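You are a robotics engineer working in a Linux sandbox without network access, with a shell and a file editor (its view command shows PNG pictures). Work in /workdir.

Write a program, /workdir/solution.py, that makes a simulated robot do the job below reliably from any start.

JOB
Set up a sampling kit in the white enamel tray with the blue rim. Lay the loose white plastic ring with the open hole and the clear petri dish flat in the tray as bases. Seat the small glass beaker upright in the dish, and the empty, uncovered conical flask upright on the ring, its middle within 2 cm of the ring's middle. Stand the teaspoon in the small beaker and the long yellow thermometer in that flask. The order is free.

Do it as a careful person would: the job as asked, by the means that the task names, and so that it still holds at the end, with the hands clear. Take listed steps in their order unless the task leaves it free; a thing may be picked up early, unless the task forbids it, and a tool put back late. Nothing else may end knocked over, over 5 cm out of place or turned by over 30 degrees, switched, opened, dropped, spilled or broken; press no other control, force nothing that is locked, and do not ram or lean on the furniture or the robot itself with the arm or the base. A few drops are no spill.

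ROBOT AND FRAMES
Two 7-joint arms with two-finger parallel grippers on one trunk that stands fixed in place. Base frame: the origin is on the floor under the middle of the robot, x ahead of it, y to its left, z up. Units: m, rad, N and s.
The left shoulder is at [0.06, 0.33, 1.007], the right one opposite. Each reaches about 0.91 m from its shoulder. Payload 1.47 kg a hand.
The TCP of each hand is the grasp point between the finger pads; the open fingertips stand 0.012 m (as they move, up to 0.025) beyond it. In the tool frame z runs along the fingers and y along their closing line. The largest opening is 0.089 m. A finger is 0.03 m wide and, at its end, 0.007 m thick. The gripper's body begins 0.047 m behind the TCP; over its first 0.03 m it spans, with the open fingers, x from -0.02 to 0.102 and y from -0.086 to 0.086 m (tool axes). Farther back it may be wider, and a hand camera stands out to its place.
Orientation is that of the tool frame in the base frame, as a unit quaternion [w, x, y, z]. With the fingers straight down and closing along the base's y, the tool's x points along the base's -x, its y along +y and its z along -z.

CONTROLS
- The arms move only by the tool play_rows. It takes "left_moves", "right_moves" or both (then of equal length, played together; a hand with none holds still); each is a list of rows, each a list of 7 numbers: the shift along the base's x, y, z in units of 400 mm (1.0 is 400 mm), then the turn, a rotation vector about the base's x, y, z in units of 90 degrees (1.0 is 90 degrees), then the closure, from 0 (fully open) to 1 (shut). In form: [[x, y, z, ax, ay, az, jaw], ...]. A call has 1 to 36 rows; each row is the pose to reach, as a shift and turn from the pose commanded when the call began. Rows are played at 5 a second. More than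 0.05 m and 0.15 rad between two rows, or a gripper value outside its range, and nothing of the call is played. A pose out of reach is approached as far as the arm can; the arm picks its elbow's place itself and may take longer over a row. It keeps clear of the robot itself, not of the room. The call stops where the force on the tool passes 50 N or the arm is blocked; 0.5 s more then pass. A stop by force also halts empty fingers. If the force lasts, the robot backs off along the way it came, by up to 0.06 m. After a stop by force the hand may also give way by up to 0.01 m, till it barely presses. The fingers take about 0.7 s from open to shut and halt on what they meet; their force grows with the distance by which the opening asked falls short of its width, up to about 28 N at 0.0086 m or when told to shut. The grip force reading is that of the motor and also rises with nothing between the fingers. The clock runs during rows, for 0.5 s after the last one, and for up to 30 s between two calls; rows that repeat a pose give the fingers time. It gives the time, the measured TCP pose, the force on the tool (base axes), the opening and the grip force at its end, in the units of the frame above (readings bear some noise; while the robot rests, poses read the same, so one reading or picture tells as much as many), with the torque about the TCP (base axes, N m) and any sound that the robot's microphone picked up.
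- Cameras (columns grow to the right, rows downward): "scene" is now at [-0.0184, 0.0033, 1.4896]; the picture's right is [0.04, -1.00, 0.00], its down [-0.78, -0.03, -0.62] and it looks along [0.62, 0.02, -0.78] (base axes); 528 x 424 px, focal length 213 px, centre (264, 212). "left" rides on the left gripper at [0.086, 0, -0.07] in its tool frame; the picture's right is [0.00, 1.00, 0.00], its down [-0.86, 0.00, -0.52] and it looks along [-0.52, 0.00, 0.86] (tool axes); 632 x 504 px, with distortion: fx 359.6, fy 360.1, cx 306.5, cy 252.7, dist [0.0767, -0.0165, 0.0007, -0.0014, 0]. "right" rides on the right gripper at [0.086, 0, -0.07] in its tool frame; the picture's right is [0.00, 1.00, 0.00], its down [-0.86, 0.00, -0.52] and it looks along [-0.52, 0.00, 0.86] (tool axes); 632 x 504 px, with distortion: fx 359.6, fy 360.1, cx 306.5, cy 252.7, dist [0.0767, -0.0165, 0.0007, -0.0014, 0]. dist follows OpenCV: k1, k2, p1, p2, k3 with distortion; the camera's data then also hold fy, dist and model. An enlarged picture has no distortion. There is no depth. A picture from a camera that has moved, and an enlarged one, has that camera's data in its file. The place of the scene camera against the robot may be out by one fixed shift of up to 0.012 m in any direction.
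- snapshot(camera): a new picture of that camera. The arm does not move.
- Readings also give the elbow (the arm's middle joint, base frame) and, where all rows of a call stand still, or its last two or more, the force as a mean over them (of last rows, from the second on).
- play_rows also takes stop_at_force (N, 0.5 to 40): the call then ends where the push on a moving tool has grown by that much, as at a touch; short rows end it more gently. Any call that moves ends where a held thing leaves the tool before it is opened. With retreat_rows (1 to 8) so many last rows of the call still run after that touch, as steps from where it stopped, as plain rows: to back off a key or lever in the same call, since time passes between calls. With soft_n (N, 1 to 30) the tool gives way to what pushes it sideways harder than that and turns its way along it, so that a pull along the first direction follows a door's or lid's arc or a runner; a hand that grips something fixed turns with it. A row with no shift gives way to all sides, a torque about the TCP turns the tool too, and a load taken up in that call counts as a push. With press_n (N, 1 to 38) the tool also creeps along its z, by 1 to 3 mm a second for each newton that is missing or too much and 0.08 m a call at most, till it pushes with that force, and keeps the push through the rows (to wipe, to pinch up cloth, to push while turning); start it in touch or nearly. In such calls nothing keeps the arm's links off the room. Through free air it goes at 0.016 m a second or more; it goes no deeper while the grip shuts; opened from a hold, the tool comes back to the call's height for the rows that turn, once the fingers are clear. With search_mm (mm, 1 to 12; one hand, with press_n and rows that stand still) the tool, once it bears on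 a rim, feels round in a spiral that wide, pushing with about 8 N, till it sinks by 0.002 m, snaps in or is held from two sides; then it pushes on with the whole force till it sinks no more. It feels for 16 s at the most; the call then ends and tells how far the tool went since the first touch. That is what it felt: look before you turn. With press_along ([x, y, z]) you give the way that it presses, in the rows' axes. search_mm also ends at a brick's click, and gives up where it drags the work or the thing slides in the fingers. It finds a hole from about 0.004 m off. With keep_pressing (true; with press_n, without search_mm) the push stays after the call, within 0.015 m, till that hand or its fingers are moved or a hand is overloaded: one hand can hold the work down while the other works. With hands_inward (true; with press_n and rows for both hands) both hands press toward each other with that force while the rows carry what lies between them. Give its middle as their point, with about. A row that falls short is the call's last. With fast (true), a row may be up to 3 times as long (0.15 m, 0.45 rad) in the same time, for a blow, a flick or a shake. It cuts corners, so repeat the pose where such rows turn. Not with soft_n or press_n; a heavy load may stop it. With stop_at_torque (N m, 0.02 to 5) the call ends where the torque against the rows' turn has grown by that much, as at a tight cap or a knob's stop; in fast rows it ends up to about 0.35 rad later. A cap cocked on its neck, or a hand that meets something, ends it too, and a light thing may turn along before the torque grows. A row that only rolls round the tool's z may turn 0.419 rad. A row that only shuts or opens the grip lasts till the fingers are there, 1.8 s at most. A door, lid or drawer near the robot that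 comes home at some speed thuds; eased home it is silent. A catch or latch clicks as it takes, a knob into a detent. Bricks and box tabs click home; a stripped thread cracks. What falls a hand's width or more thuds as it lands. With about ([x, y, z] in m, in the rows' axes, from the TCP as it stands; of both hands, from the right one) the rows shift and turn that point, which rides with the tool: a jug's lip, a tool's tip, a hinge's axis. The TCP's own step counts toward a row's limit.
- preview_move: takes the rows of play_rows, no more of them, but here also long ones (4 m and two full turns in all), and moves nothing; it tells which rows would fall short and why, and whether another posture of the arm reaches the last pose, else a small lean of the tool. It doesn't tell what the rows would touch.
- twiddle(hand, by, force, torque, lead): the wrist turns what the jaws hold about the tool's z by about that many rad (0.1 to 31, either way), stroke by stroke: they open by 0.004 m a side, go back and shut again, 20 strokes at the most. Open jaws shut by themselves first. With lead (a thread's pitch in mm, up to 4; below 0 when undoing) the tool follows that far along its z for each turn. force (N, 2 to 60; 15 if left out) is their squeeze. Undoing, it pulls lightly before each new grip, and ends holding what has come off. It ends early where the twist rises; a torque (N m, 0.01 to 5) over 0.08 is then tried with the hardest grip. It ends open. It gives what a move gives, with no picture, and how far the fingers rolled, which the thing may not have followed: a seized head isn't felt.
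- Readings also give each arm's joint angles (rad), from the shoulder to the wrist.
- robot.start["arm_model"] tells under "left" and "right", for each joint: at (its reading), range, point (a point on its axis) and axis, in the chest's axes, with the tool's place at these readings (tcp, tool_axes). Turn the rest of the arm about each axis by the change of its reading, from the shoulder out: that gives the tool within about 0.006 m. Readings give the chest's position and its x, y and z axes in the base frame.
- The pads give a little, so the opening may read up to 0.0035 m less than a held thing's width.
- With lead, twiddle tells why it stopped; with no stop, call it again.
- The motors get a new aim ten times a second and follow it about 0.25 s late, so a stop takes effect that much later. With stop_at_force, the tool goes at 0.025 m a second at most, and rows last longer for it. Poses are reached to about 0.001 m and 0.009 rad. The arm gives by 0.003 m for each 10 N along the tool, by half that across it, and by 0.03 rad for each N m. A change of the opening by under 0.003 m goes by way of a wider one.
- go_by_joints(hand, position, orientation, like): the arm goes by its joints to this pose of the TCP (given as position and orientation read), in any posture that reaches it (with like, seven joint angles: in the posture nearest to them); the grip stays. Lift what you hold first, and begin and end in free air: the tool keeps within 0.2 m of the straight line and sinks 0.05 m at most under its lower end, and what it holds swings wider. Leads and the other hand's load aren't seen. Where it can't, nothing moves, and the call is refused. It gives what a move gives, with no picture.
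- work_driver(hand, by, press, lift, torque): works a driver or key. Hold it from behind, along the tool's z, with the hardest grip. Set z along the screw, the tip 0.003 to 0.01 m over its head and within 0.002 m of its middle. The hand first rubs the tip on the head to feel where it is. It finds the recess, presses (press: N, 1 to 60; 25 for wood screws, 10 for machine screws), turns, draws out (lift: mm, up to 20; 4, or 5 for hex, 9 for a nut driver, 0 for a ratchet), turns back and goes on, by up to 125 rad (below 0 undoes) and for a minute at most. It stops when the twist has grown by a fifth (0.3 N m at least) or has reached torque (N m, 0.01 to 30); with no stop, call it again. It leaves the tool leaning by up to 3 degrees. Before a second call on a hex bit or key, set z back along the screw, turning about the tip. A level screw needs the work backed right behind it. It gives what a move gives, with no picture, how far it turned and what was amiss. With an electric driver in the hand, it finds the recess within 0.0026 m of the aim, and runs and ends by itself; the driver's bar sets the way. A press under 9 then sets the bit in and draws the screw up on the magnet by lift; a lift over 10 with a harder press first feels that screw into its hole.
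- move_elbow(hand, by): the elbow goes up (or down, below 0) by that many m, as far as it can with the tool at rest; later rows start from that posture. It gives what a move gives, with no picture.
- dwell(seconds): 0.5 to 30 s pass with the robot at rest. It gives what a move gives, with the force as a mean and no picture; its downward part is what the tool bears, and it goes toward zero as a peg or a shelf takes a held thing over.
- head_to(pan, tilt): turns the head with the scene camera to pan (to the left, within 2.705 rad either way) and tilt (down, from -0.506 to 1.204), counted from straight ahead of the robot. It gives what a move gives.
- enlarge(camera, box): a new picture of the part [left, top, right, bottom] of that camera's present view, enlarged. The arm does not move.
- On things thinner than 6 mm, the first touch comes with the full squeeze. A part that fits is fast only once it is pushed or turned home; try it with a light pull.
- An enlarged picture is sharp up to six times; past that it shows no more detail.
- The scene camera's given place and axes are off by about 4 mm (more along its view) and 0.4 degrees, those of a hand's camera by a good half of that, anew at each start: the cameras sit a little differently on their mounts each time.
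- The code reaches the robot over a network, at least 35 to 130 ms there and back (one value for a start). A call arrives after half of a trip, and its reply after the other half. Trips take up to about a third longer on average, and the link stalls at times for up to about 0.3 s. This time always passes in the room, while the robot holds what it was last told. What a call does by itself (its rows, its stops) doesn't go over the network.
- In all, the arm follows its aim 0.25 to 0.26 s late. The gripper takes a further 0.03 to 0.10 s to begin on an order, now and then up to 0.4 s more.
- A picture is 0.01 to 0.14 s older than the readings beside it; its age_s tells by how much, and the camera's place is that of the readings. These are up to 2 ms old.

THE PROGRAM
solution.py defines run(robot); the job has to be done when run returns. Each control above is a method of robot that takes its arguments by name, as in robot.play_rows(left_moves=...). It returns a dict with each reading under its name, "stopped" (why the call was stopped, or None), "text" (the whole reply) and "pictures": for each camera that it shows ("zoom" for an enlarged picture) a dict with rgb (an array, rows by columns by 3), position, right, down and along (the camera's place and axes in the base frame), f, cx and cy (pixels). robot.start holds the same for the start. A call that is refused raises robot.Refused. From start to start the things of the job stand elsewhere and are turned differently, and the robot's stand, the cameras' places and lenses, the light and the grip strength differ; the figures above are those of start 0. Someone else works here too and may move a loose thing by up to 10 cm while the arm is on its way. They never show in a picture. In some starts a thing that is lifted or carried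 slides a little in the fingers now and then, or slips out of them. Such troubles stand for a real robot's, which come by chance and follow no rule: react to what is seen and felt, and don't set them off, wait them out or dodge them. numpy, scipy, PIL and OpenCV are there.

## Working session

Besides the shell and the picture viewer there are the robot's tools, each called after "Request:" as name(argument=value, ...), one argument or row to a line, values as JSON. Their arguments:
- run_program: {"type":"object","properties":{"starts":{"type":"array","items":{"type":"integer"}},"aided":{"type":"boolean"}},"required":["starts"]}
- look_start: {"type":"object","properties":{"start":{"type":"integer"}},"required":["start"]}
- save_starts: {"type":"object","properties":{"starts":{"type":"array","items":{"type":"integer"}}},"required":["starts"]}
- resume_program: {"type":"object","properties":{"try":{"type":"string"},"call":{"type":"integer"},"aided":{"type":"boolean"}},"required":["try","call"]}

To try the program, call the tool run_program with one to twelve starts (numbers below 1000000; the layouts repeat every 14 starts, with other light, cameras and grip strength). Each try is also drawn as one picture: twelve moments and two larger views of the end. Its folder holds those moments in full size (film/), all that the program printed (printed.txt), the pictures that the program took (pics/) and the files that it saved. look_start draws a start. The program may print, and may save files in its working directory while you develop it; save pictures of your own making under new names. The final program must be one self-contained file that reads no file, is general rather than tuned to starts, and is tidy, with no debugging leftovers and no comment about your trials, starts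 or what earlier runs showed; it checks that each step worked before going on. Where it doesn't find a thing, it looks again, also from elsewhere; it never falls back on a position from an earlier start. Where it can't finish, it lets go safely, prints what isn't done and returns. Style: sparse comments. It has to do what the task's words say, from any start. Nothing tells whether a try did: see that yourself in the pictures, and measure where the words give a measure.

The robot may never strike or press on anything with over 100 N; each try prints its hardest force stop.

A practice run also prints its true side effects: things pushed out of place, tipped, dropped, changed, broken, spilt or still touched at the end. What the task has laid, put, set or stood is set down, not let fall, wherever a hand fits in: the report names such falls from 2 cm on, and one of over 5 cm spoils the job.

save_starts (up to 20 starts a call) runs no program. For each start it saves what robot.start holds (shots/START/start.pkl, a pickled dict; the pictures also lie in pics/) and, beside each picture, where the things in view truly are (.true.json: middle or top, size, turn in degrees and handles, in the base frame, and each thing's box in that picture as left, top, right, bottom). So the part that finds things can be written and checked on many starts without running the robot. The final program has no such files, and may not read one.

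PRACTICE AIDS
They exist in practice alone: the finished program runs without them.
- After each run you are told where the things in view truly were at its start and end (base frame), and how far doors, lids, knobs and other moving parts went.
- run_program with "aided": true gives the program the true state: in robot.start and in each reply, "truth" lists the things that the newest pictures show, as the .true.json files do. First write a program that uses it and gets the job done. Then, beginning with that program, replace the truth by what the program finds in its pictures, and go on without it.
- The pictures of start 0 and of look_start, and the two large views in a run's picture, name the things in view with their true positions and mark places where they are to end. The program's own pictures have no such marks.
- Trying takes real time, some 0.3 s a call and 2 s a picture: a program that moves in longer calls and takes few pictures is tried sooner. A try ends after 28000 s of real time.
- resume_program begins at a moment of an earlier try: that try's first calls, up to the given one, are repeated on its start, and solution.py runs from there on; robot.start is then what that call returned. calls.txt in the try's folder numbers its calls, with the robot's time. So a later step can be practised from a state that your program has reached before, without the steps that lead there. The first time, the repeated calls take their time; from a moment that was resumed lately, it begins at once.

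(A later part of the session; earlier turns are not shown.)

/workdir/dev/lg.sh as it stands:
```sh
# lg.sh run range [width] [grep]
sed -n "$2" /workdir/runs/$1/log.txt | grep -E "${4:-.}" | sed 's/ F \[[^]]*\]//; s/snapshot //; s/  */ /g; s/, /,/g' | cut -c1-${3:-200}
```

```bash
cd /workdir/dev; cat p4_eyes.py; cat p9_log.py; cat build.sh
```

```text
LEVEL = freedom(0.0015 * np.eye(3)[:2])
# The least score that counts as having found a thing.
SURE = {"ring": 0.3, "dish": 0.27, "beaker": 0.27, "flask": 0.22, "spoon": 0.38, "thermometer": 0.32,
        "large beaker": 0.15, "eyewash": 0.25, "tray": 0.15}
# By how much a nodded glass must fit better than one that sits in the fingers as it was taken.
FIRM = {"beaker": 0.05, "flask": 0.12}
# How high the two ends of a rod's axis are when it lies.
LYING = {"spoon": (0.008, 0.004), "thermometer": (0.005, 0.0055)}
# Spots that give a rod away: how far along it, their tint and their width.
SPOTS = {"spoon": [(0.027, "metal", 0.024)], "thermometer": [(0.007, "red", 0.006), (0.28, "yellow", 0.009)]}
# The degrees by which a fallen thing may lean.
LEANS = {"dish": range(0, 41, 10), "ring": range(0, 31, 7), "beaker": (0, 9, 18, 80, 88), "flask": (0, 7, 14, 21, 100)}


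def least_score(name, views):
    """Chance likenesses of a rod fade where several views are taken together."""
    return SURE[name] * (0.85 if name in RODS and len(views) > 2 else 1)


def loose(name):
    angle = 0.003 / max(BODY[name][-1][1], 0.08)
    return freedom(0.002 * np.eye(3), angle * np.eye(3))


class Eyes:
    """Takes the pictures and finds things in them."""

    def __init__(self, link, room, arms):
        self.link, self.room, self.arms = link, room, arms
        self.faults = {"left": [], "right": [], "scene": []}
        self.head = None
        # Things that fell or went missing: round where to look, and how far.
        self.fallen = {}
        # Rods that have been over their vessels.
        self.offered = set()

    def view(self, picture, camera):
        view = View(picture, np.mean(self.faults[camera], axis=0))
        for arm in self.arms:
            for part in arm.outline():
                view.hide(part)
        return view

    def shoot(self, arm):
        """A view from a hand; the first few set the camera right by the fingers."""
        picture = self.link.call("snapshot", camera=arm.side)["pictures"][arm.side]
        if len(self.faults[arm.side]) < 3:
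            fingers = finger_strokes(arm.pose, arm.read("opening"))
            self.faults[arm.side].append(camera_fault(View(picture), fingers, 0.003))
        return self.view(picture, arm.side)

    def zoom(self, point, half):
        centre, depth = self.head.pixels(point)
        half = self.head.focal * half * np.array([1, 0.8]) / depth
        centre = np.clip(centre, half, self.head.open.shape[::-1] - half)
        box = [*(centre - half).tolist(), *(centre + half).tolist()]
        return self.link.call("enlarge", camera="scene", box=box)["pictures"]["zoom"]

    def aim_head(self):
        """Turns the head to the tray and sets its camera right by the tray's rim."""
        tray = self.room.tray
        self.link.call("head_to", pan=np.radians(bearing(tray.p)), tilt=0.8)
        self.head = View(self.link.call("snapshot", camera="scene")["pictures"]["scene"])
        rim = draw_tray(tray.p[None], [np.radians(bearing(tray.R[:, 0]))], ("blue", "dark"))(None)
        self.faults["scene"].append(camera_fault(View(self.zoom(tray.p, 0.26)), rim, 0.01, 0.003))

    def overview(self, point, half=0.2):
        return self.view(self.zoom(point, half), "scene")

    def area(self, near, reach, step):
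        """Places on the bench and in the tray, near a point if one is given."""
        low, high = WORK_AREA
        if near is not None:
            near = np.clip(near[:2], low, high)
            low, high = np.maximum(low, near - reach), np.minimum(high, near + reach)
        return self.room.resting(None, patch((low + high) / 2, (high - low) / 2, step))

    def places(self, name, near=None, reach=0.0, step=0.0035):
        """Where a thing could rest without being inside another one."""
        room = self.room
        places, radius = room.resting(name, self.area(near, reach, step)), BODY[name][0][2]
        free = room.from_screen(places) > radius - 0.005
        for other, thing in room.things.items():
            stacked = name == BASE.get(other) or other in (name, BASE.get(name))
            if other in ORDER and not (stacked or other in RODS or name in RODS):
                span = np.linalg.norm((places - thing.foot)[:, :2], axis=1)
                free &= span > max(radius, BODY[other][0][2])
        return places[free]

    def standing(self, name, views, places):
        fit = search(name, views, places, UP, LEVEL)
        return fit._replace(thing=Thing(self.room.resting(name, fit.thing.foot), UP)) if fit.thing else fit

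    def lying(self, name, views, places, rises=(0.0,), face=UP):
        """The best fit of a lying rod, with an end raised by one of the rises, starting from its spots."""
        (tip, end), length = LYING[name], BODY[name][-1][1]
        points = np.vstack([places + (tip + rise) * UP for rise in rises])
        slopes = (np.unique([rises, np.negative(rises)]) + end - tip) / length
        axes = directions(90 - np.degrees(slopes), 0.2 / length)
        feet = [np.zeros((0, 3))]
        for along, tint, width in SPOTS[name]:
            spot = partial(draw_long, axes=UP[None], runs=[(0, 0, 1, tint, "spot", width, 0.1, 1)])
            best = peaks(points, match(views, spot(points)), 40 if name == "spoon" else 10, 0.01)
            feet += [points[i] - along * axes for i in best]
        feet, axes = np.vstack(feet), np.tile(axes, (len(feet) - 1, 1))
        ends = np.stack([feet, feet + length * axes])
        lower = (ends[..., 2] - self.room.ground(ends)).min(axis=0)
        inside = ((ends[..., :2] > WORK_AREA[0]) & (ends[..., :2] < WORK_AREA[1])).all(axis=(0, 2))
        chosen = inside & (lower > -0.002) & (lower < 0.02)
        ways = loose(name) if len(rises) > 1 else freedom(0.002 * np.eye(3)[:2], [0.004 / length * UP])
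        return search(name, views, feet[chosen], axes[chosen], ways, face)

    def askew(self, name, views, near, reach):
        """The best fit of a fallen thing that leans, rests on another or has turned over."""
        length = BODY[name][-1][1]
        if name in RODS:
            places, rises = self.area(near, reach + length / 2, 0.004), np.arange(0, 0.07, 0.007)
            faces = (UP, -UP) if name == "spoon" else (UP,)
            return best_of(self.lying(name, views, places, rises, face) for face in faces)
        places, axes = self.area(near, reach, 0.005), directions(LEANS[name], 10)
        rises = np.where(axes[:, 2] > 0.999, BEARS["ring"][0], BODY[name][0][2] * np.hypot(*axes.T[:2]))
        feet = places[:, None] + np.outer(rises, UP) - length / 2 * axes * [1, 1, 0]
        return search(name, views, feet.reshape(-1, 3), np.tile(axes, (len(places), 1)), loose(name), lifted=True)

    def in_vessel(self, name, views):
        """The best fit of a rod that stands in its vessel and leans on the mouth."""
        base = BASE[name]
        vessel, (floor, radius) = self.room.things[base], BEARS[base]
        glass = drawing(base, vessel.foot[None], vessel.axis[None], count=120)
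        views = [view.without(glass) for view in views if view.shows(middle_of(base, vessel))] or views
        feet = patch((0, 0), radius, 0.007)
        feet = feet[np.linalg.norm(feet, axis=1) < radius] + (floor + 0.002) * UP
        mouth = directions([90], 0.25 / MOUTH[base]) * (MOUTH[base] - 0.004) + BODY[base][-1][1] * UP
        axes = unit(mouth - feet[:, None]).reshape(-1, 3)
        feet = vessel.foot + np.repeat(feet, len(mouth), axis=0)
        return best_of(search(name, views, feet, axes, loose(name)[:5], heading(roll))
                       for roll in range(0, 360, 45 if name == "spoon" else 360))

    def in_hand(self, name, views, pose, grasped, last):
        """The best fit of a held thing, which may have slid and turned between the pads."""
        thing, (x, y, z) = in_room(grasped, pose), pose.R.T
        pivot = thing.foot + (pose.p - thing.foot) @ thing.axis * thing.axis
        sideways, few = np.cross(y, thing.axis), np.radians([-4, -2, 0, 2, 4])
        nods = np.array([[0, 0, 0, *(a * y + b * sideways)] for a, b in product(few, few)])
        droop = 60 if name in RODS else 36
        slides = product(np.arange(-0.003 - SAG.get(name, 0.024), 0.028, 0.003), np.arange(-0.027, 0.028, 0.003),
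                         np.radians(np.arange(-droop, droop + 1, 1.5)))
        motions = np.array([[*(a * thing.axis + b * sideways), *(c * y)] for a, b, c in slides])
        ways = freedom([0.001 * x, 0.001 * z, 0.0005 * y], [0.008 * y, 0.008 * sideways])
        stayed = refine(name, views, thing, ways[:3], True)
        nodded = search(name, views, *displaced(thing, pivot, nods), ways, thing.face, True)
        moved = search(name, views, *displaced(thing, pivot, motions), ways, thing.face, True)
        jump = min(np.linalg.norm(moved.thing.foot - in_room(held, pose).foot) for held in (grasped, last))
        if moved.score > nodded.score + 0.03 + (1 if name in SAG else 2) * jump:
            return moved
        return nodded if nodded.score > stayed.score + FIRM.get(name, 0) else stayed

    def find(self, name, views, near=None, reach=0.0):
        for view in views:
            view.layers.clear()
        if name in RODS:
            return self.lying(name, views, self.places(name, near, reach + BODY[name][-1][1] / 2))
        return self.standing(name, views, self.places(name, near, reach))

    def obstacles(self, views):
        """Finds the tall things that stand in the arms' way."""
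        room = self.room
        for view in views:
            view.layers.clear()
        for name in ("eyewash", "large beaker"):
            places = self.places(name, step=0.005)
            fit = self.standing(name, views, places[room.from_rim(places) > BODY[name][0][2]])
            if fit.score > SURE[name]:
                room.things[name] = fit.thing
        if "eyewash" in room.things:
            places = room.things["eyewash"].foot + 0.04 * directions([90], 10)
            room.things["eyewash lever"] = self.standing("eyewash lever", views, places).thing

    def take_bearings(self, views):
        """Finds the tray, and with it the bench."""
        room = self.room
        score, tray = find_tray(views, room.bench + np.array([0] if room.tray else np.linspace(-0.1, 0.1, 9)))
        if score < SURE["tray"]:
            raise Trouble("the tray is not to be seen")
        room.bench = room.bench if room.tray else tray.p[2]
        room.tray = Pose(np.r_[tray.p[:2], room.bench], tray.R)
        room.screen = room.screen or find_screen(views, tray)
        if not self.head:
            self.aim_head()

    def survey(self, views):
        """Finds all loose things anew."""
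        room = self.room
        before, room.things = room.things, {}
        for name in ("ring", "dish", "flask", "beaker", "spoon", "thermometer"):
            self.locate(name, views, before.get(name))
            if name == "beaker":
                self.check_beaker(views)
        if not {"eyewash", "large beaker"} <= set(before):
            self.obstacles(views)
        room.things = {name: thing for name, thing in before.items() if name not in ORDER} | room.things

    def locate(self, name, views, last):
        """Looks for a thing where it was, then everywhere, then as a fallen one, then in its vessel."""
        least = least_score(name, views)
        fit = self.find(name, views, middle_of(name, last), 0.02) if last else Fit(0.0, None)
        if fit.score < SURE[name]:
            fit = self.find(name, views)
        if name in self.fallen:
            askew = self.askew(name, views, *self.fallen[name])
            fit = askew if askew.score > max(fit.score, least) + 0.04 else fit
        if fit.score < least and name in self.offered and BASE[name] in self.room.things:
            if self.stands_in(name, views):
                return
        if self.settle(name, fit, views, None if name in self.offered else last):
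            return
        if name in self.fallen:
            self.fallen[name] = self.fallen[name][0], min(self.fallen[name][1] + 0.07, 0.27)
        else:
            self.fallen[name] = middle_of(name, last) if last else WORK_AREA.mean(axis=0), 0.13

    def check_beaker(self, views):
        """Notes it where the beaker has come to rest with one side on the dish's rim."""
        dish, beaker = map(self.room.things.get, ("dish", "beaker"))
        if dish is None or beaker is None or apart(dish.foot, beaker.foot) > 0.03:
            return
        feet, axes = dish.foot + patch((0, 0), 0.021, 0.003) + 0.009 * UP, directions([9], 3)
        fit = search("beaker", views, np.repeat(feet, len(axes), axis=0), np.tile(axes, (len(feet), 1)),
                     loose("beaker")[:5])
        if lean(fit.thing.axis) > 4.5 and fit.score > refine("beaker", views, beaker, LEVEL).score + 0.06:
            self.room.things["beaker"], self.fallen["beaker"] = fit.thing, (dish.foot, 0.03)

    def stands_in(self, name, views):
        """Whether a rod shows in its vessel, where the glass makes it faint."""
        fit = self.in_vessel(name, views)
        seen = fit.score > (0.45 if len(views) > 2 else 0.75) * SURE[name]
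        if seen:
            self.room.things[name] = fit.thing
        return seen

    def settle(self, name, fit, views, last):
        """Takes a new find for a thing, unless it shows about as well where it was last seen."""
        sure = fit.score > least_score(name, views)
        if last is not None:
            near = sure and apart(middle_of(name, fit.thing), middle_of(name, last)) < 0.02
            if name in self.fallen or not near:
                stayed = refine(name, views, last, LEVEL / 2)
                if stayed.score > max(0.4 * SURE[name], fit.score - (0.02 if near else 0.1)):
                    fit, sure = stayed, True
        if sure:
            self.room.things[name] = fit.thing
        return sure

    def follow(self, name, views, doubt=0.0):
        """Finds a thing again that may have been moved; a shift within the doubt is not believed."""
        things = self.room.things
        last = things[name]
        if not self.settle(name, self.find(name, views, middle_of(name, last), 0.12), views, last):
            raise Trouble(f"the {name} is out of sight")
        if apart(things[name].foot, last.foot) < doubt:
            things[name] = last
        return things[name]

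    def still_there(self, name, views):
        return refine(name, views, self.room.things[name], LEVEL / 2).score > 0.4 * SURE[name]


import pickle, traceback, time, sys
NAMES={'ring':'bath ring','dish':'petri dish','beaker':'small beaker','flask':'conical flask','spoon':'teaspoon','thermometer':'lab thermometer','large beaker':'large beaker'}
np.set_printoptions(precision=4,suppress=True,linewidth=200)
TRUTH={}; COUNT=[0]; LOG=open('log.txt','w'); ROOM=[None]
def log(*a): print(*a,file=LOG,flush=True)
def _tag():
    f=sys._getframe(2); words=[]; extra={}
    while f:
        n=f.f_code.co_name; me=f.f_locals.get('self')
        if isinstance(me,Transfer) and not words:
            words=[n,me.name]+(['%.3f'%f.f_locals['height']] if n=='align' else [])
            if n=='reach': words[0]=['ready','at','again'][sorted(_lines).index(f.f_lineno)]
            extra=dict(held=me.held and tuple(me.held),arm=me.arm.side)
        if isinstance(me,Job) and n=='survey': words=['survey',str(me.surveys)]
        f=f.f_back
    return ' '.join(words),extra
import dis
_lines={i.positions.lineno for i in dis.get_instructions(Transfer.reach) if i.argval=='shoot'}
_call=Link.call
def _logged(self,name,**kw):
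    COUNT[0]+=1
    r=_call(self,name,**kw)
    changed=[]
    for t in r.get('truth') or []:
        o=TRUTH.get(t['name'])
        if o and t['name'] in NAMES.values() and 'foot_top_z' in t and (np.abs(np.array(o.get('centre') or o.get('top'))-(t.get('centre') or t.get('top'))).max()>0.0015 or abs(o['tilt']-t['tilt'])>1): changed.append(f"{t['name'].split()[-1]} {t.get('centre') or t.get('top')} y{t['yaw']:.0f} t{t['tilt']} z{t['foot_top_z'][0]}")
        TRUTH[t['name']]=t
    h='left' if 'left_moves' in kw or 'left' in (kw.get('camera'),kw.get('hand')) else 'right'
    g=self.reading
    if name in('snapshot','enlarge'):
        pic=list(r['pictures'].values())[0]; tag,extra=_tag()
        pic=dict(pic); pic['rgb']=cv2.imencode('.png',pic['rgb'])[1]
        room=ROOM[0]; extra['things']={k:tuple(v) for k,v in room.things.items()}; extra['room']=(room.bench,room.tray and tuple(room.tray),room.screen and tuple(room.screen))
        pickle.dump(dict(pic=pic,side=kw['camera'],tag=tag,truth=dict(TRUTH),fresh=[t['name'] for t in r.get('truth') or []],read={k:v for k,v in g.items() if k not in('pictures','arm_model','truth')},**extra),open(f'{COUNT[0]:03d}.pkl','wb'))
        log(COUNT[0],'%.1f'%g['time_s'],name,kw['camera'],tag,'|',changed or '')
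    else:
        n=len(kw.get(h+'_moves',[]))
        extra=[l for l in r['text'].split('\n') if not l.startswith(('left_','right_','time_s','chest','head pan','left joints','right joints','stopped in'))]
        log(COUNT[0],'%.1f'%g['time_s'],name.replace('play_rows',''),h[0],n,'sf' if 'stop_at_force' in kw else '',g[h+'_position'],'F',g[h+'_force'],'open',g[h+'_opening'],'STOP '+r['stopped'].replace('the force on the tool changed by as much as was asked','touch').split('; the commanded')[0].replace('stopped in ','') if r['stopped'] else '',extra or '',changed or '')
    return r
Link.call=_logged
def _err(name,thing):
    t=TRUTH.get(NAMES.get(name))
    if thing is None or not t or 'centre' not in t: return ''
    return 'err %s'%np.round((middle_of(name,thing)-t['centre'])*1000).astype(int).tolist()
def _wrap(cls,method,show):
    old=getattr(cls,method)
    def new(self,*a,**k):
        t0=time.process_time(); out=old(self,*a,**k); log('   ',method,show(self,out,*a),'%.1fs'%(time.process_time()-t0)); return out
    setattr(cls,method,new)
_fit=lambda self,fit,name,*a:f"{name} {fit.score:.2f} {middle_of(name,fit.thing).round(3) if fit.thing else ''} lean {lean(fit.thing.axis) if fit.thing else 0:.0f} {_err(name,fit.thing)}"
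_wrap(Eyes,'find',_fit); _wrap(Eyes,'askew',_fit); _wrap(Eyes,'in_vessel',_fit); _wrap(Eyes,'in_hand',_fit)
_wrap(Eyes,'settle',lambda self,out,name,fit,views,last:f"{name} {out} stayed {refine(name,views,last,LEVEL/2).score if last else 0:.2f} {_err(name,self.room.things.get(name))}")
_wrap(Eyes,'still_there',lambda self,out,name,views:f"{name} {out} stayed {refine(name,views,self.room.things[name],LEVEL/2).score:.2f} {_err(name,self.room.things[name])}")
_wrap(Eyes,'check_beaker',lambda self,out,views:"lean %.1f"%lean(self.room.things['beaker'].axis) if 'beaker' in self.room.things else '')
_wrap(Transfer,'lower',lambda self,out,yaw:f"{self.name} {out} yaw {yaw} above {(in_room(self.held,self.arm.pose).foot-self.seat)[2]:.4f}")
_wrap(Transfer,'plan',lambda self,out:f"{self.name}{' laid' if self.laid else ''} "+(f"{out[0].side} yaw {bearing(out[1].pose.R[:,0]):.0f} tilt {180-lean(out[1].pose.R[:,2]):.0f} n {len(out[2])}" if out else 'NONE'))
_ti=Trouble.__init__
def _trouble(self,*a): _ti(self,*a); log('TROUBLE',*a)
Trouble.__init__=_trouble
_ri=Room.__init__
def _room(self): _ri(self); ROOM[0]=self
Room.__init__=_room
_run=run
def run(robot):
    for t in robot.start.get('truth') or []: TRUTH[t['name']]=t
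    t0=time.process_time()
    try: _run(robot)
    except Exception as e:
        log(traceback.format_exc()); print('EXC',repr(e))
    print('calls',COUNT[0],'cpu %.0f'%(time.process_time()-t0))
cd /workdir/dev; cat p1_geom.py p2_arm.py p3_see.py p4_eyes.py p5_job.py > final.py; cat final.py ${1:-p9_log.py} > ../solution.py; python -c "exec(open('/workdir/solution.py').read())"; rm -f log.txt
```

```bash
cd /workdir/dev; wc -l ../runs/021_start64/log.txt; sh lg.sh 021_start64 '1,$p' 220 'TROUBLE|plan|lower|askew|in_hand|take|grip|slip' | tail -60
```

```text
370 ../runs/021_start64/log.txt
 plan dish left yaw -30 tilt 0 n 1 1.3s
 in_hand dish 0.56 [0.435 0.376 0.916] lean 2 err [0,1,1] 1.7s
 in_hand dish 0.56 [0.436 0.375 0.88 ] lean 0 err [0,1,0] 1.7s
 lower dish True yaw -30 above 0.0000 3.7s
 plan beaker left yaw -90 tilt 60 n 1 1.2s
 in_hand beaker 0.55 [0.437 0.375 0.982] lean 0 err [1,1,1] 2.0s
 in_hand beaker 0.56 [0.437 0.375 0.926] lean 0 err [1,1,1] 2.4s
 lower beaker True yaw -75 above 0.0001 6.1s
 plan spoon left yaw 0 tilt 28 n 1 0.4s
 in_hand spoon 0.44 [0.459 0.341 1.043] lean 14 err [0,0,-1] 0.9s
 in_hand spoon 0.43 [0.449 0.354 0.988] lean 14 err [0,0,-1] 1.2s
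 in_hand spoon 0.38 [0.445 0.361 0.951] lean 14 err [0,0,0] 0.9s
 lower spoon True yaw -60 above 0.0007 4.9s
 plan ring right yaw 30 tilt 0 n 3 2.0s
 in_hand ring 0.51 [0.439 0.187 0.917] lean 1 err [1,1,2] 1.8s
 in_hand ring 0.55 [0.437 0.186 0.881] lean 1 err [1,1,2] 1.8s
 lower ring True yaw 90 above 0.0014 3.8s
 plan flask right yaw -15 tilt 30 n 3 0.9s
TROUBLE a thing slipped out of the right hand
 askew flask 0.23 [0.526 0.16 0.876] lean 104 err [-39,111,-27] 19.9s
 askew flask 0.26 [ 0.76 -0.043 0.939] lean 13 err [195,-92,36] 42.1s
 askew flask 0.27 [0.835 0.072 0.928] lean 15 err [270,23,25] 67.4s
 plan flask NONE 0.1s
 plan flask NONE 0.1s
TROUBLE no arm can bring the flask to its place
 askew flask 0.26 [ 0.782 -0.058 0.936] lean 23 err [217,-107,33] 65.2s
 plan flask NONE 0.1s
 plan flask NONE 0.1s
TROUBLE no arm can bring the flask to its place
 askew flask 0.26 [ 0.754 -0.041 0.938] lean 16 err [189,-90,35] 66.0s
 plan flask NONE 0.3s
 plan flask NONE 0.3s
TROUBLE no arm can bring the flask to its place
 askew flask 0.27 [0.824 0.056 0.932] lean 12 err [259,7,29] 72.1s
```

```bash
cd /workdir/dev; grep -n "plan flask right" ../runs/021_start64/log.txt; sh lg.sh 021_start64 '150,260p' 240; cat lib.py vp.py
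```

```text
174:    plan flask right yaw -15 tilt 30 n 3 0.9s
 still_there ring True stayed 0.56 err [1,0,2] 0.1s
96 233.0 r 15 sf [0.4342,-0.0493,0.8705] open 0.0639 STOP row 10 (right hand): touch 
97 233.8 r 1 [0.4339,-0.0496,0.8757] open 0.0639 
98 235.2 r 3 [0.4339,-0.0495,0.8758] open 0.0436 
99 236.8 r 5 [0.4341,-0.0506,0.9309] open 0.0436 ['ring [0.413,-0.011,0.912] y179 t0 z0.905']
100 240.6 r 15 [0.4827,0.1852,0.935] open 0.0436 ['ring [0.438,0.186,0.916] y-121 t0 z0.909']
101 240.6 right align ring 0.055 | 
102 240.6 enlarge scene align ring 0.055 | 
 in_hand ring 0.51 [0.439 0.187 0.917] lean 1 err [1,1,2] 1.8s
103 243.4 r 1 [0.4806,0.1838,0.9341] open 0.0436 ['ring [0.436,0.185,0.915] y-121 t0 z0.908']
104 246.0 r 10 sf [0.4808,0.1835,0.8981] open 0.0436 ['ring [0.436,0.185,0.879] y-121 t0 z0.872']
105 246.0 right align ring 0.018 | 
106 246.0 enlarge scene align ring 0.018 | 
 in_hand ring 0.55 [0.437 0.186 0.881] lean 1 err [1,1,2] 1.8s
107 248.9 r 1 [0.4802,0.184,0.896] open 0.0436 ['ring [0.435,0.185,0.877] y-121 t1 z0.87']
108 253.3 r 36 sf [0.4794,0.1839,0.8799] open 0.0436 STOP row 19 (right hand): touch ['ring [0.435,0.185,0.861] y-121 t1 z0.854']
 lower ring True yaw 90 above 0.0014 3.8s
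109 254.7 r 3 [0.4794,0.1839,0.8799] open 0.0643 
110 257.5 r 11 [0.4812,0.1839,0.9704] open 0.0643 
111 257.5 right put ring | 
112 257.5 enlarge scene put ring | 
 find ring 0.69 [0.436 0.186 0.862] lean 0 err [1,1,2] 0.7s
 settle ring True stayed 0.67 err [1,1,2] 0.1s
113 263.8 r 23 [0.3692,-0.4994,1.215] open 0.0643 
 plan flask right yaw -15 tilt 30 n 3 0.9s
114 269.5 r 21 [0.6476,-0.1123,1.0495] open 0.0699 
115 269.5 right ready flask | 
 find flask 0.51 [ 0.691 -0.126 0.924] lean 0 err [0,0,2] 0.4s
 settle flask True stayed 0.52 err [0,0,2] 0.0s
116 271.0 r 1 [0.6556,-0.1165,1.0375] open 0.0699 
117 274.6 r 15 sf [0.6902,-0.1269,0.9724] open 0.0699 
118 274.6 right at flask | 
 still_there flask True stayed 0.36 err [0,0,2] 0.2s
119 276.6 r 3 [0.6906,-0.1269,0.9729] open 0.038 
120 279.1 r 9 [0.6912,-0.1253,1.073] open 0.038 ['flask [0.692,-0.125,1.022] y-26 t0 z0.95']
121 282.7 r 25 [0.562,0.0309,1.0712] open 0.0 STOP row 14 (right hand): the held thing left the tool ['flask [0.565,0.049,0.903] y-36 t80 z0.84']
TROUBLE a thing slipped out of the right hand
122 284.5 r 3 [0.5629,0.0297,1.0708] open 0.0698 
123 287.1 r 10 [0.5458,0.0171,1.1489] open 0.0698 
124 291.1 r 17 [0.3708,-0.5014,1.216] open 0.0698 
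125 295.0 go_by_joints r 0 [0.3695,-0.5002,1.2175] open 0.0698 
126 297.2 l 8 [0.3563,0.2361,1.2325] open 0.0888 
127 297.2 left survey 2 | 
128 299.8 l 9 [0.3803,0.1179,1.2114] open 0.0888 
129 299.8 left survey 2 | 
130 303.0 l 12 [0.3698,0.5006,1.2172] open 0.0888 
131 306.0 r 11 [0.3692,-0.1393,1.2371] open 0.0889 
132 306.0 right survey 2 | 
133 308.4 r 8 [0.4397,-0.0318,1.2045] open 0.0889 
134 308.4 right survey 2 | 
135 312.3 r 15 [0.3708,-0.4992,1.2166] open 0.0889 
136 312.3 enlarge scene survey 2 | 
137 312.3 enlarge scene survey 2 | 
 find ring 0.61 [0.435 0.186 0.862] lean 0 err [0,1,2] 0.9s
 settle ring True stayed 0.61 err [0,1,2] 0.2s
 find dish 0.26 [0.435 0.375 0.862] lean 0 err [-1,1,1] 0.7s
 find dish 0.26 [0.435 0.375 0.862] lean 0 err [-1,1,1] 3.9s
 settle dish True stayed 0.26 err [-1,1,1] 0.3s
 find flask 0.04 [ 0.717 -0.149 0.924] lean 0 err [152,-198,21] 0.9s
 find flask 0.14 [0.845 0.052 0.924] lean 0 err [280,3,21] 5.1s
 askew flask 0.23 [0.526 0.16 0.876] lean 104 err [-39,111,-27] 19.9s
 settle flask False stayed -0.00 0.3s
 find beaker 0.56 [0.436 0.376 0.907] lean 0 err [0,1,1] 0.7s
 settle beaker True stayed 0.56 err [0,1,1] 0.1s
 check_beaker lean 0.0 1.8s
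 find spoon 0.23 [0.469 0.405 0.862] lean 92 err [29,38,-61] 1.4s
 find spoon 0.23 [0.469 0.405 0.862] lean 92 err [29,38,-61] 1.7s
 in_vessel spoon 0.36 [0.436 0.367 0.924] lean 32 err [-4,0,1] 5.0s
 find thermometer 0.46 [0.562 0.271 0.86 ] lean 90 err [1,1,0] 1.3s
 settle thermometer True stayed 0.44 err [1,1,0] 0.1s
138 346.3 l 8 [0.3575,0.241,1.2317] open 0.0888 
139 346.3 left survey 3 | 
140 349.0 l 9 [0.4627,0.1084,1.2121] open 0.0888 
141 349.0 left survey 3 | 
142 352.4 l 13 [0.3708,0.5,1.2164] open 0.0888 
143 355.3 r 11 [0.3691,-0.1395,1.237] open 0.0889 
144 355.3 right survey 3 | 
145 357.7 r 8 [0.3593,-0.03,1.2045] open 0.0889 
146 357.7 right survey 3 | 
147 361.5 r 15 [0.3701,-0.5012,1.2182] open 0.0889 
148 361.5 enlarge scene survey 3 | 
149 361.5 enlarge scene survey 3 | 
 find ring 0.54 [0.436 0.187 0.862] lean 0 err [1,2,2] 0.8s
 settle ring True stayed 0.54 err [1,2,2] 0.1s
 find dish 0.27 [0.436 0.375 0.862] lean 0 err [0,1,1] 0.7s
 settle dish True stayed 0.27 err [0,1,1] 0.1s
 find flask 0.16 [0.866 0.331 0.924] lean 0 err [301,282,21] 4.7s
 askew flask 0.26 [ 0.76 -0.043 0.939] lean 13 err [195,-92,36] 42.1s
 settle flask False stayed 0.00 0.0s
 find beaker 0.55 [0.436 0.376 0.907] lean 0 err [0,1,1] 0.8s
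 settle beaker True stayed 0.55 err [0,1,1] 0.1s
 check_beaker lean 0.0 2.1s
 find spoon 0.24 [0.478 0.405 0.862] lean 92 err [38,38,-61] 1.5s
 find spoon 0.25 [0.598 0.403 0.862] lean 92 err [158,36,-61] 1.8s
 in_vessel spoon 0.34 [0.438 0.369 0.922] lean 35 err [-2,2,-1] 5.6s
 find thermometer 0.50 [0.562 0.272 0.86 ] lean 90 err [1,2,0] 1.4s
 settle thermometer True stayed 0.50 err [1,2,0] 0.1s
150 395.4 l 8 [0.3672,0.2376,1.2318] open 0.0888 
151 395.4 left survey 4 | 
152 397.9 l 9 [0.4128,0.1201,1.2142] open 0.0888 
153 397.9 left survey 4 | 
154 401.1 l 12 [0.3686,0.4997,1.2156] open 0.0888 
155 404.0 r 11 [0.3811,-0.1392,1.2378] open 0.0889 
156 404.0 right survey 4 | 
157 406.3 r 8 [0.431,-0.0348,1.2051] open 0.0889 
158 406.3 right survey 4 | 
159 410.1 r 15 [0.3693,-0.5005,1.2174] open 0.0889 
160 410.1 enlarge scene survey 4 | 
161 410.1 enlarge scene survey 4 | 
 find ring 0.61 [0.435 0.187 0.862] lean 0 err [0,2,2] 1.1s
 settle ring True stayed 0.61 err [0,2,2] 0.2s
import pickle,json,time,glob,sys
for _f in ('p1_geom.py','p2_arm.py','p3_see.py','p4_eyes.py'): exec(open('/workdir/dev/'+_f).read())
from mont import mont
np.set_printoptions(precision=4,suppress=True,linewidth=170)
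def load(p): return pickle.load(open(p,'rb'))
def pose_of(read,h):
    w,x,y,z=read[h+'_orientation']; return Pose(np.array(read[h+'_position']),Rotation.from_quat([x,y,z,w]).as_matrix())
def overlay(view,draws,scale=1,im=None,col=(0,0,255)):
    if im is None: im=cv2.resize(view.rgb[:,:,::-1],None,fx=scale,fy=scale,interpolation=cv2.INTER_CUBIC)
    for draw in draws:
        for s in draw(view.eye):
            px,_=view.pixels(s.points[0])
            for u,v in px:
                if abs(u)<5000 and abs(v)<5000: cv2.circle(im,(int(round((u+.5)*scale-.5)),int(round((v+.5)*scale-.5))),1,col,-1)
    return im
NAMES={'ring':'bath ring','dish':'petri dish','beaker':'small beaker','flask':'conical flask','spoon':'teaspoon','thermometer':'lab thermometer','large beaker':'large beaker','eyewash':'eyewash dust cap'}
import os
_src=open('/workdir/dev/p4_true.py').read(); exec(_src[_src.index('def true_thing'):_src.index('class Eyes')])
def shot(f):
    d=load(f); d['pic']['rgb']=cv2.imdecode(d['pic']['rgb'],1); d['file']=f; return d
def mounts(run):
    c=run+'/fault.cache'
    if not os.path.exists(c):
        ds=[shot(f) for f in sorted(glob.glob(run+'/[0-9]*.pkl'))[:9]]; out={}
        for h in('left','right'):
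            out[h]=np.mean([camera_fault(View(d['pic']),finger_strokes(pose_of(d['read'],h),d['read'][h+'_opening']),0.003) for d in ds if d['side']==h and d['read'][h+'_opening']>0.085][:3],0)
        z=[shot(f'{run}/{int(l.split()[0]):03d}.pkl') for l in open(run+'/log.txt') if ' enlarge ' in l and 'survey' in l]; z=sorted(z[::-1],key=lambda d:round(d['pic']['f'],-2))[:1]
        if z:
            t=z[0]['truth']['enamel tray']
            out['scene']=camera_fault(View(z[0]['pic']),draw_tray(np.r_[(t.get('centre') or t['top'])[:2],0.85][None],[0],('blue','dark'))(None),0.01,0.003)
        pickle.dump(out,open(c,'wb'))
    return load(c)
def view_of(d):
    v=View(d['pic'],mounts(os.path.dirname(d['file'])).get(d['side'],(0,0,0,0)))
    LINK.reading.update(d['read'])
    for arm in ARMS:
        for part in arm.outline(): v.hide(part)
    return v
def true_room(T):
    room=Room(); room.bench=0.85
    t=T['enamel tray']; room.tray=Pose(np.r_[(t.get('centre') or t['top'])[:2],0.85],np.eye(3))
    e=np.r_[T['eyewash dust cap']['centre'][:2],0.85]
    room.screen=Pose(np.array([0.6,e[1]-0.155+0.003,0.85]),np.eye(3))
    room.things['eyewash']=Thing(e,UP); room.things['eyewash lever']=Thing(e+[-0.02,0.035,0],UP)
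    room.things['large beaker']=Thing(room.tray.p+[0.249,-0.152,0],UP)
    for n,k in NAMES.items():
        if k in T and n in ORDER: room.things[n]=true_thing(n,T[k])
    return room
def err(name,thing,T):
    return (middle_of(name,thing)-T[NAMES[name]]['centre'])*1000
def index(pattern):
    out=[]
    for run in sorted(glob.glob('/workdir/runs/'+pattern)):
        for l in open(run+'/log.txt'):
            w=l.split('|')[0].split()
            if len(w)>3 and w[2] in('snapshot','enlarge'): out.append((f'{run}/{int(w[0]):03d}.pkl',' '.join(w[4:])))
    return out

def logged_room(d):
    room=Room(); room.bench,t,sc=d['room']; room.tray=t and Pose(*t); room.screen=sc and Pose(*sc); room.things={k:Thing(*v) for k,v in d['things'].items()}; return room
def mm(v): return '['+' '.join('%.0f'%x for x in v)+']'

class _R:
    Refused=KeyError; start=load('/workdir/shots/0/start.pkl')
LINK=Link(_R); ARMS=[Arm(LINK,h,Room()) for h in('left','right')]
exec(open('/workdir/dev/p5_job.py').read())
def setup(f):
    d=shot('/workdir/runs/'+f+'.pkl'); room=logged_room(d)
    class R: start=load('/workdir/shots/0/start.pkl')
    job=Job(Link(R)); job.room.__dict__.update(room.__dict__); job.arms[0].link.reading.update(d['read'])
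    for a in job.arms: a.aim=a.pose
    return job,d
import sys,glob,pickle,cv2,numpy as np
from mont import mont
# vp.py run scale cols tagword...
run=glob.glob('/workdir/runs/'+sys.argv[1])[0]; ims=[]
for f in sorted(glob.glob(run+'/[0-9]*.pkl')):
    d=pickle.load(open(f,'rb'))
    if any(w in d['tag'] or w==f[-7:-4] for w in sys.argv[4:]):
        im=cv2.imdecode(d['pic']['rgb'],1)[:,:,::-1].copy()
        cv2.putText(im,f[-7:-4]+' '+d['side'][0]+' '+d['tag'],(5,20),0,0.6,(0,0,255),2); ims.append(im)
mont(ims,int(sys.argv[3]),'/workdir/pics/a.png',float(sys.argv[2]))
```

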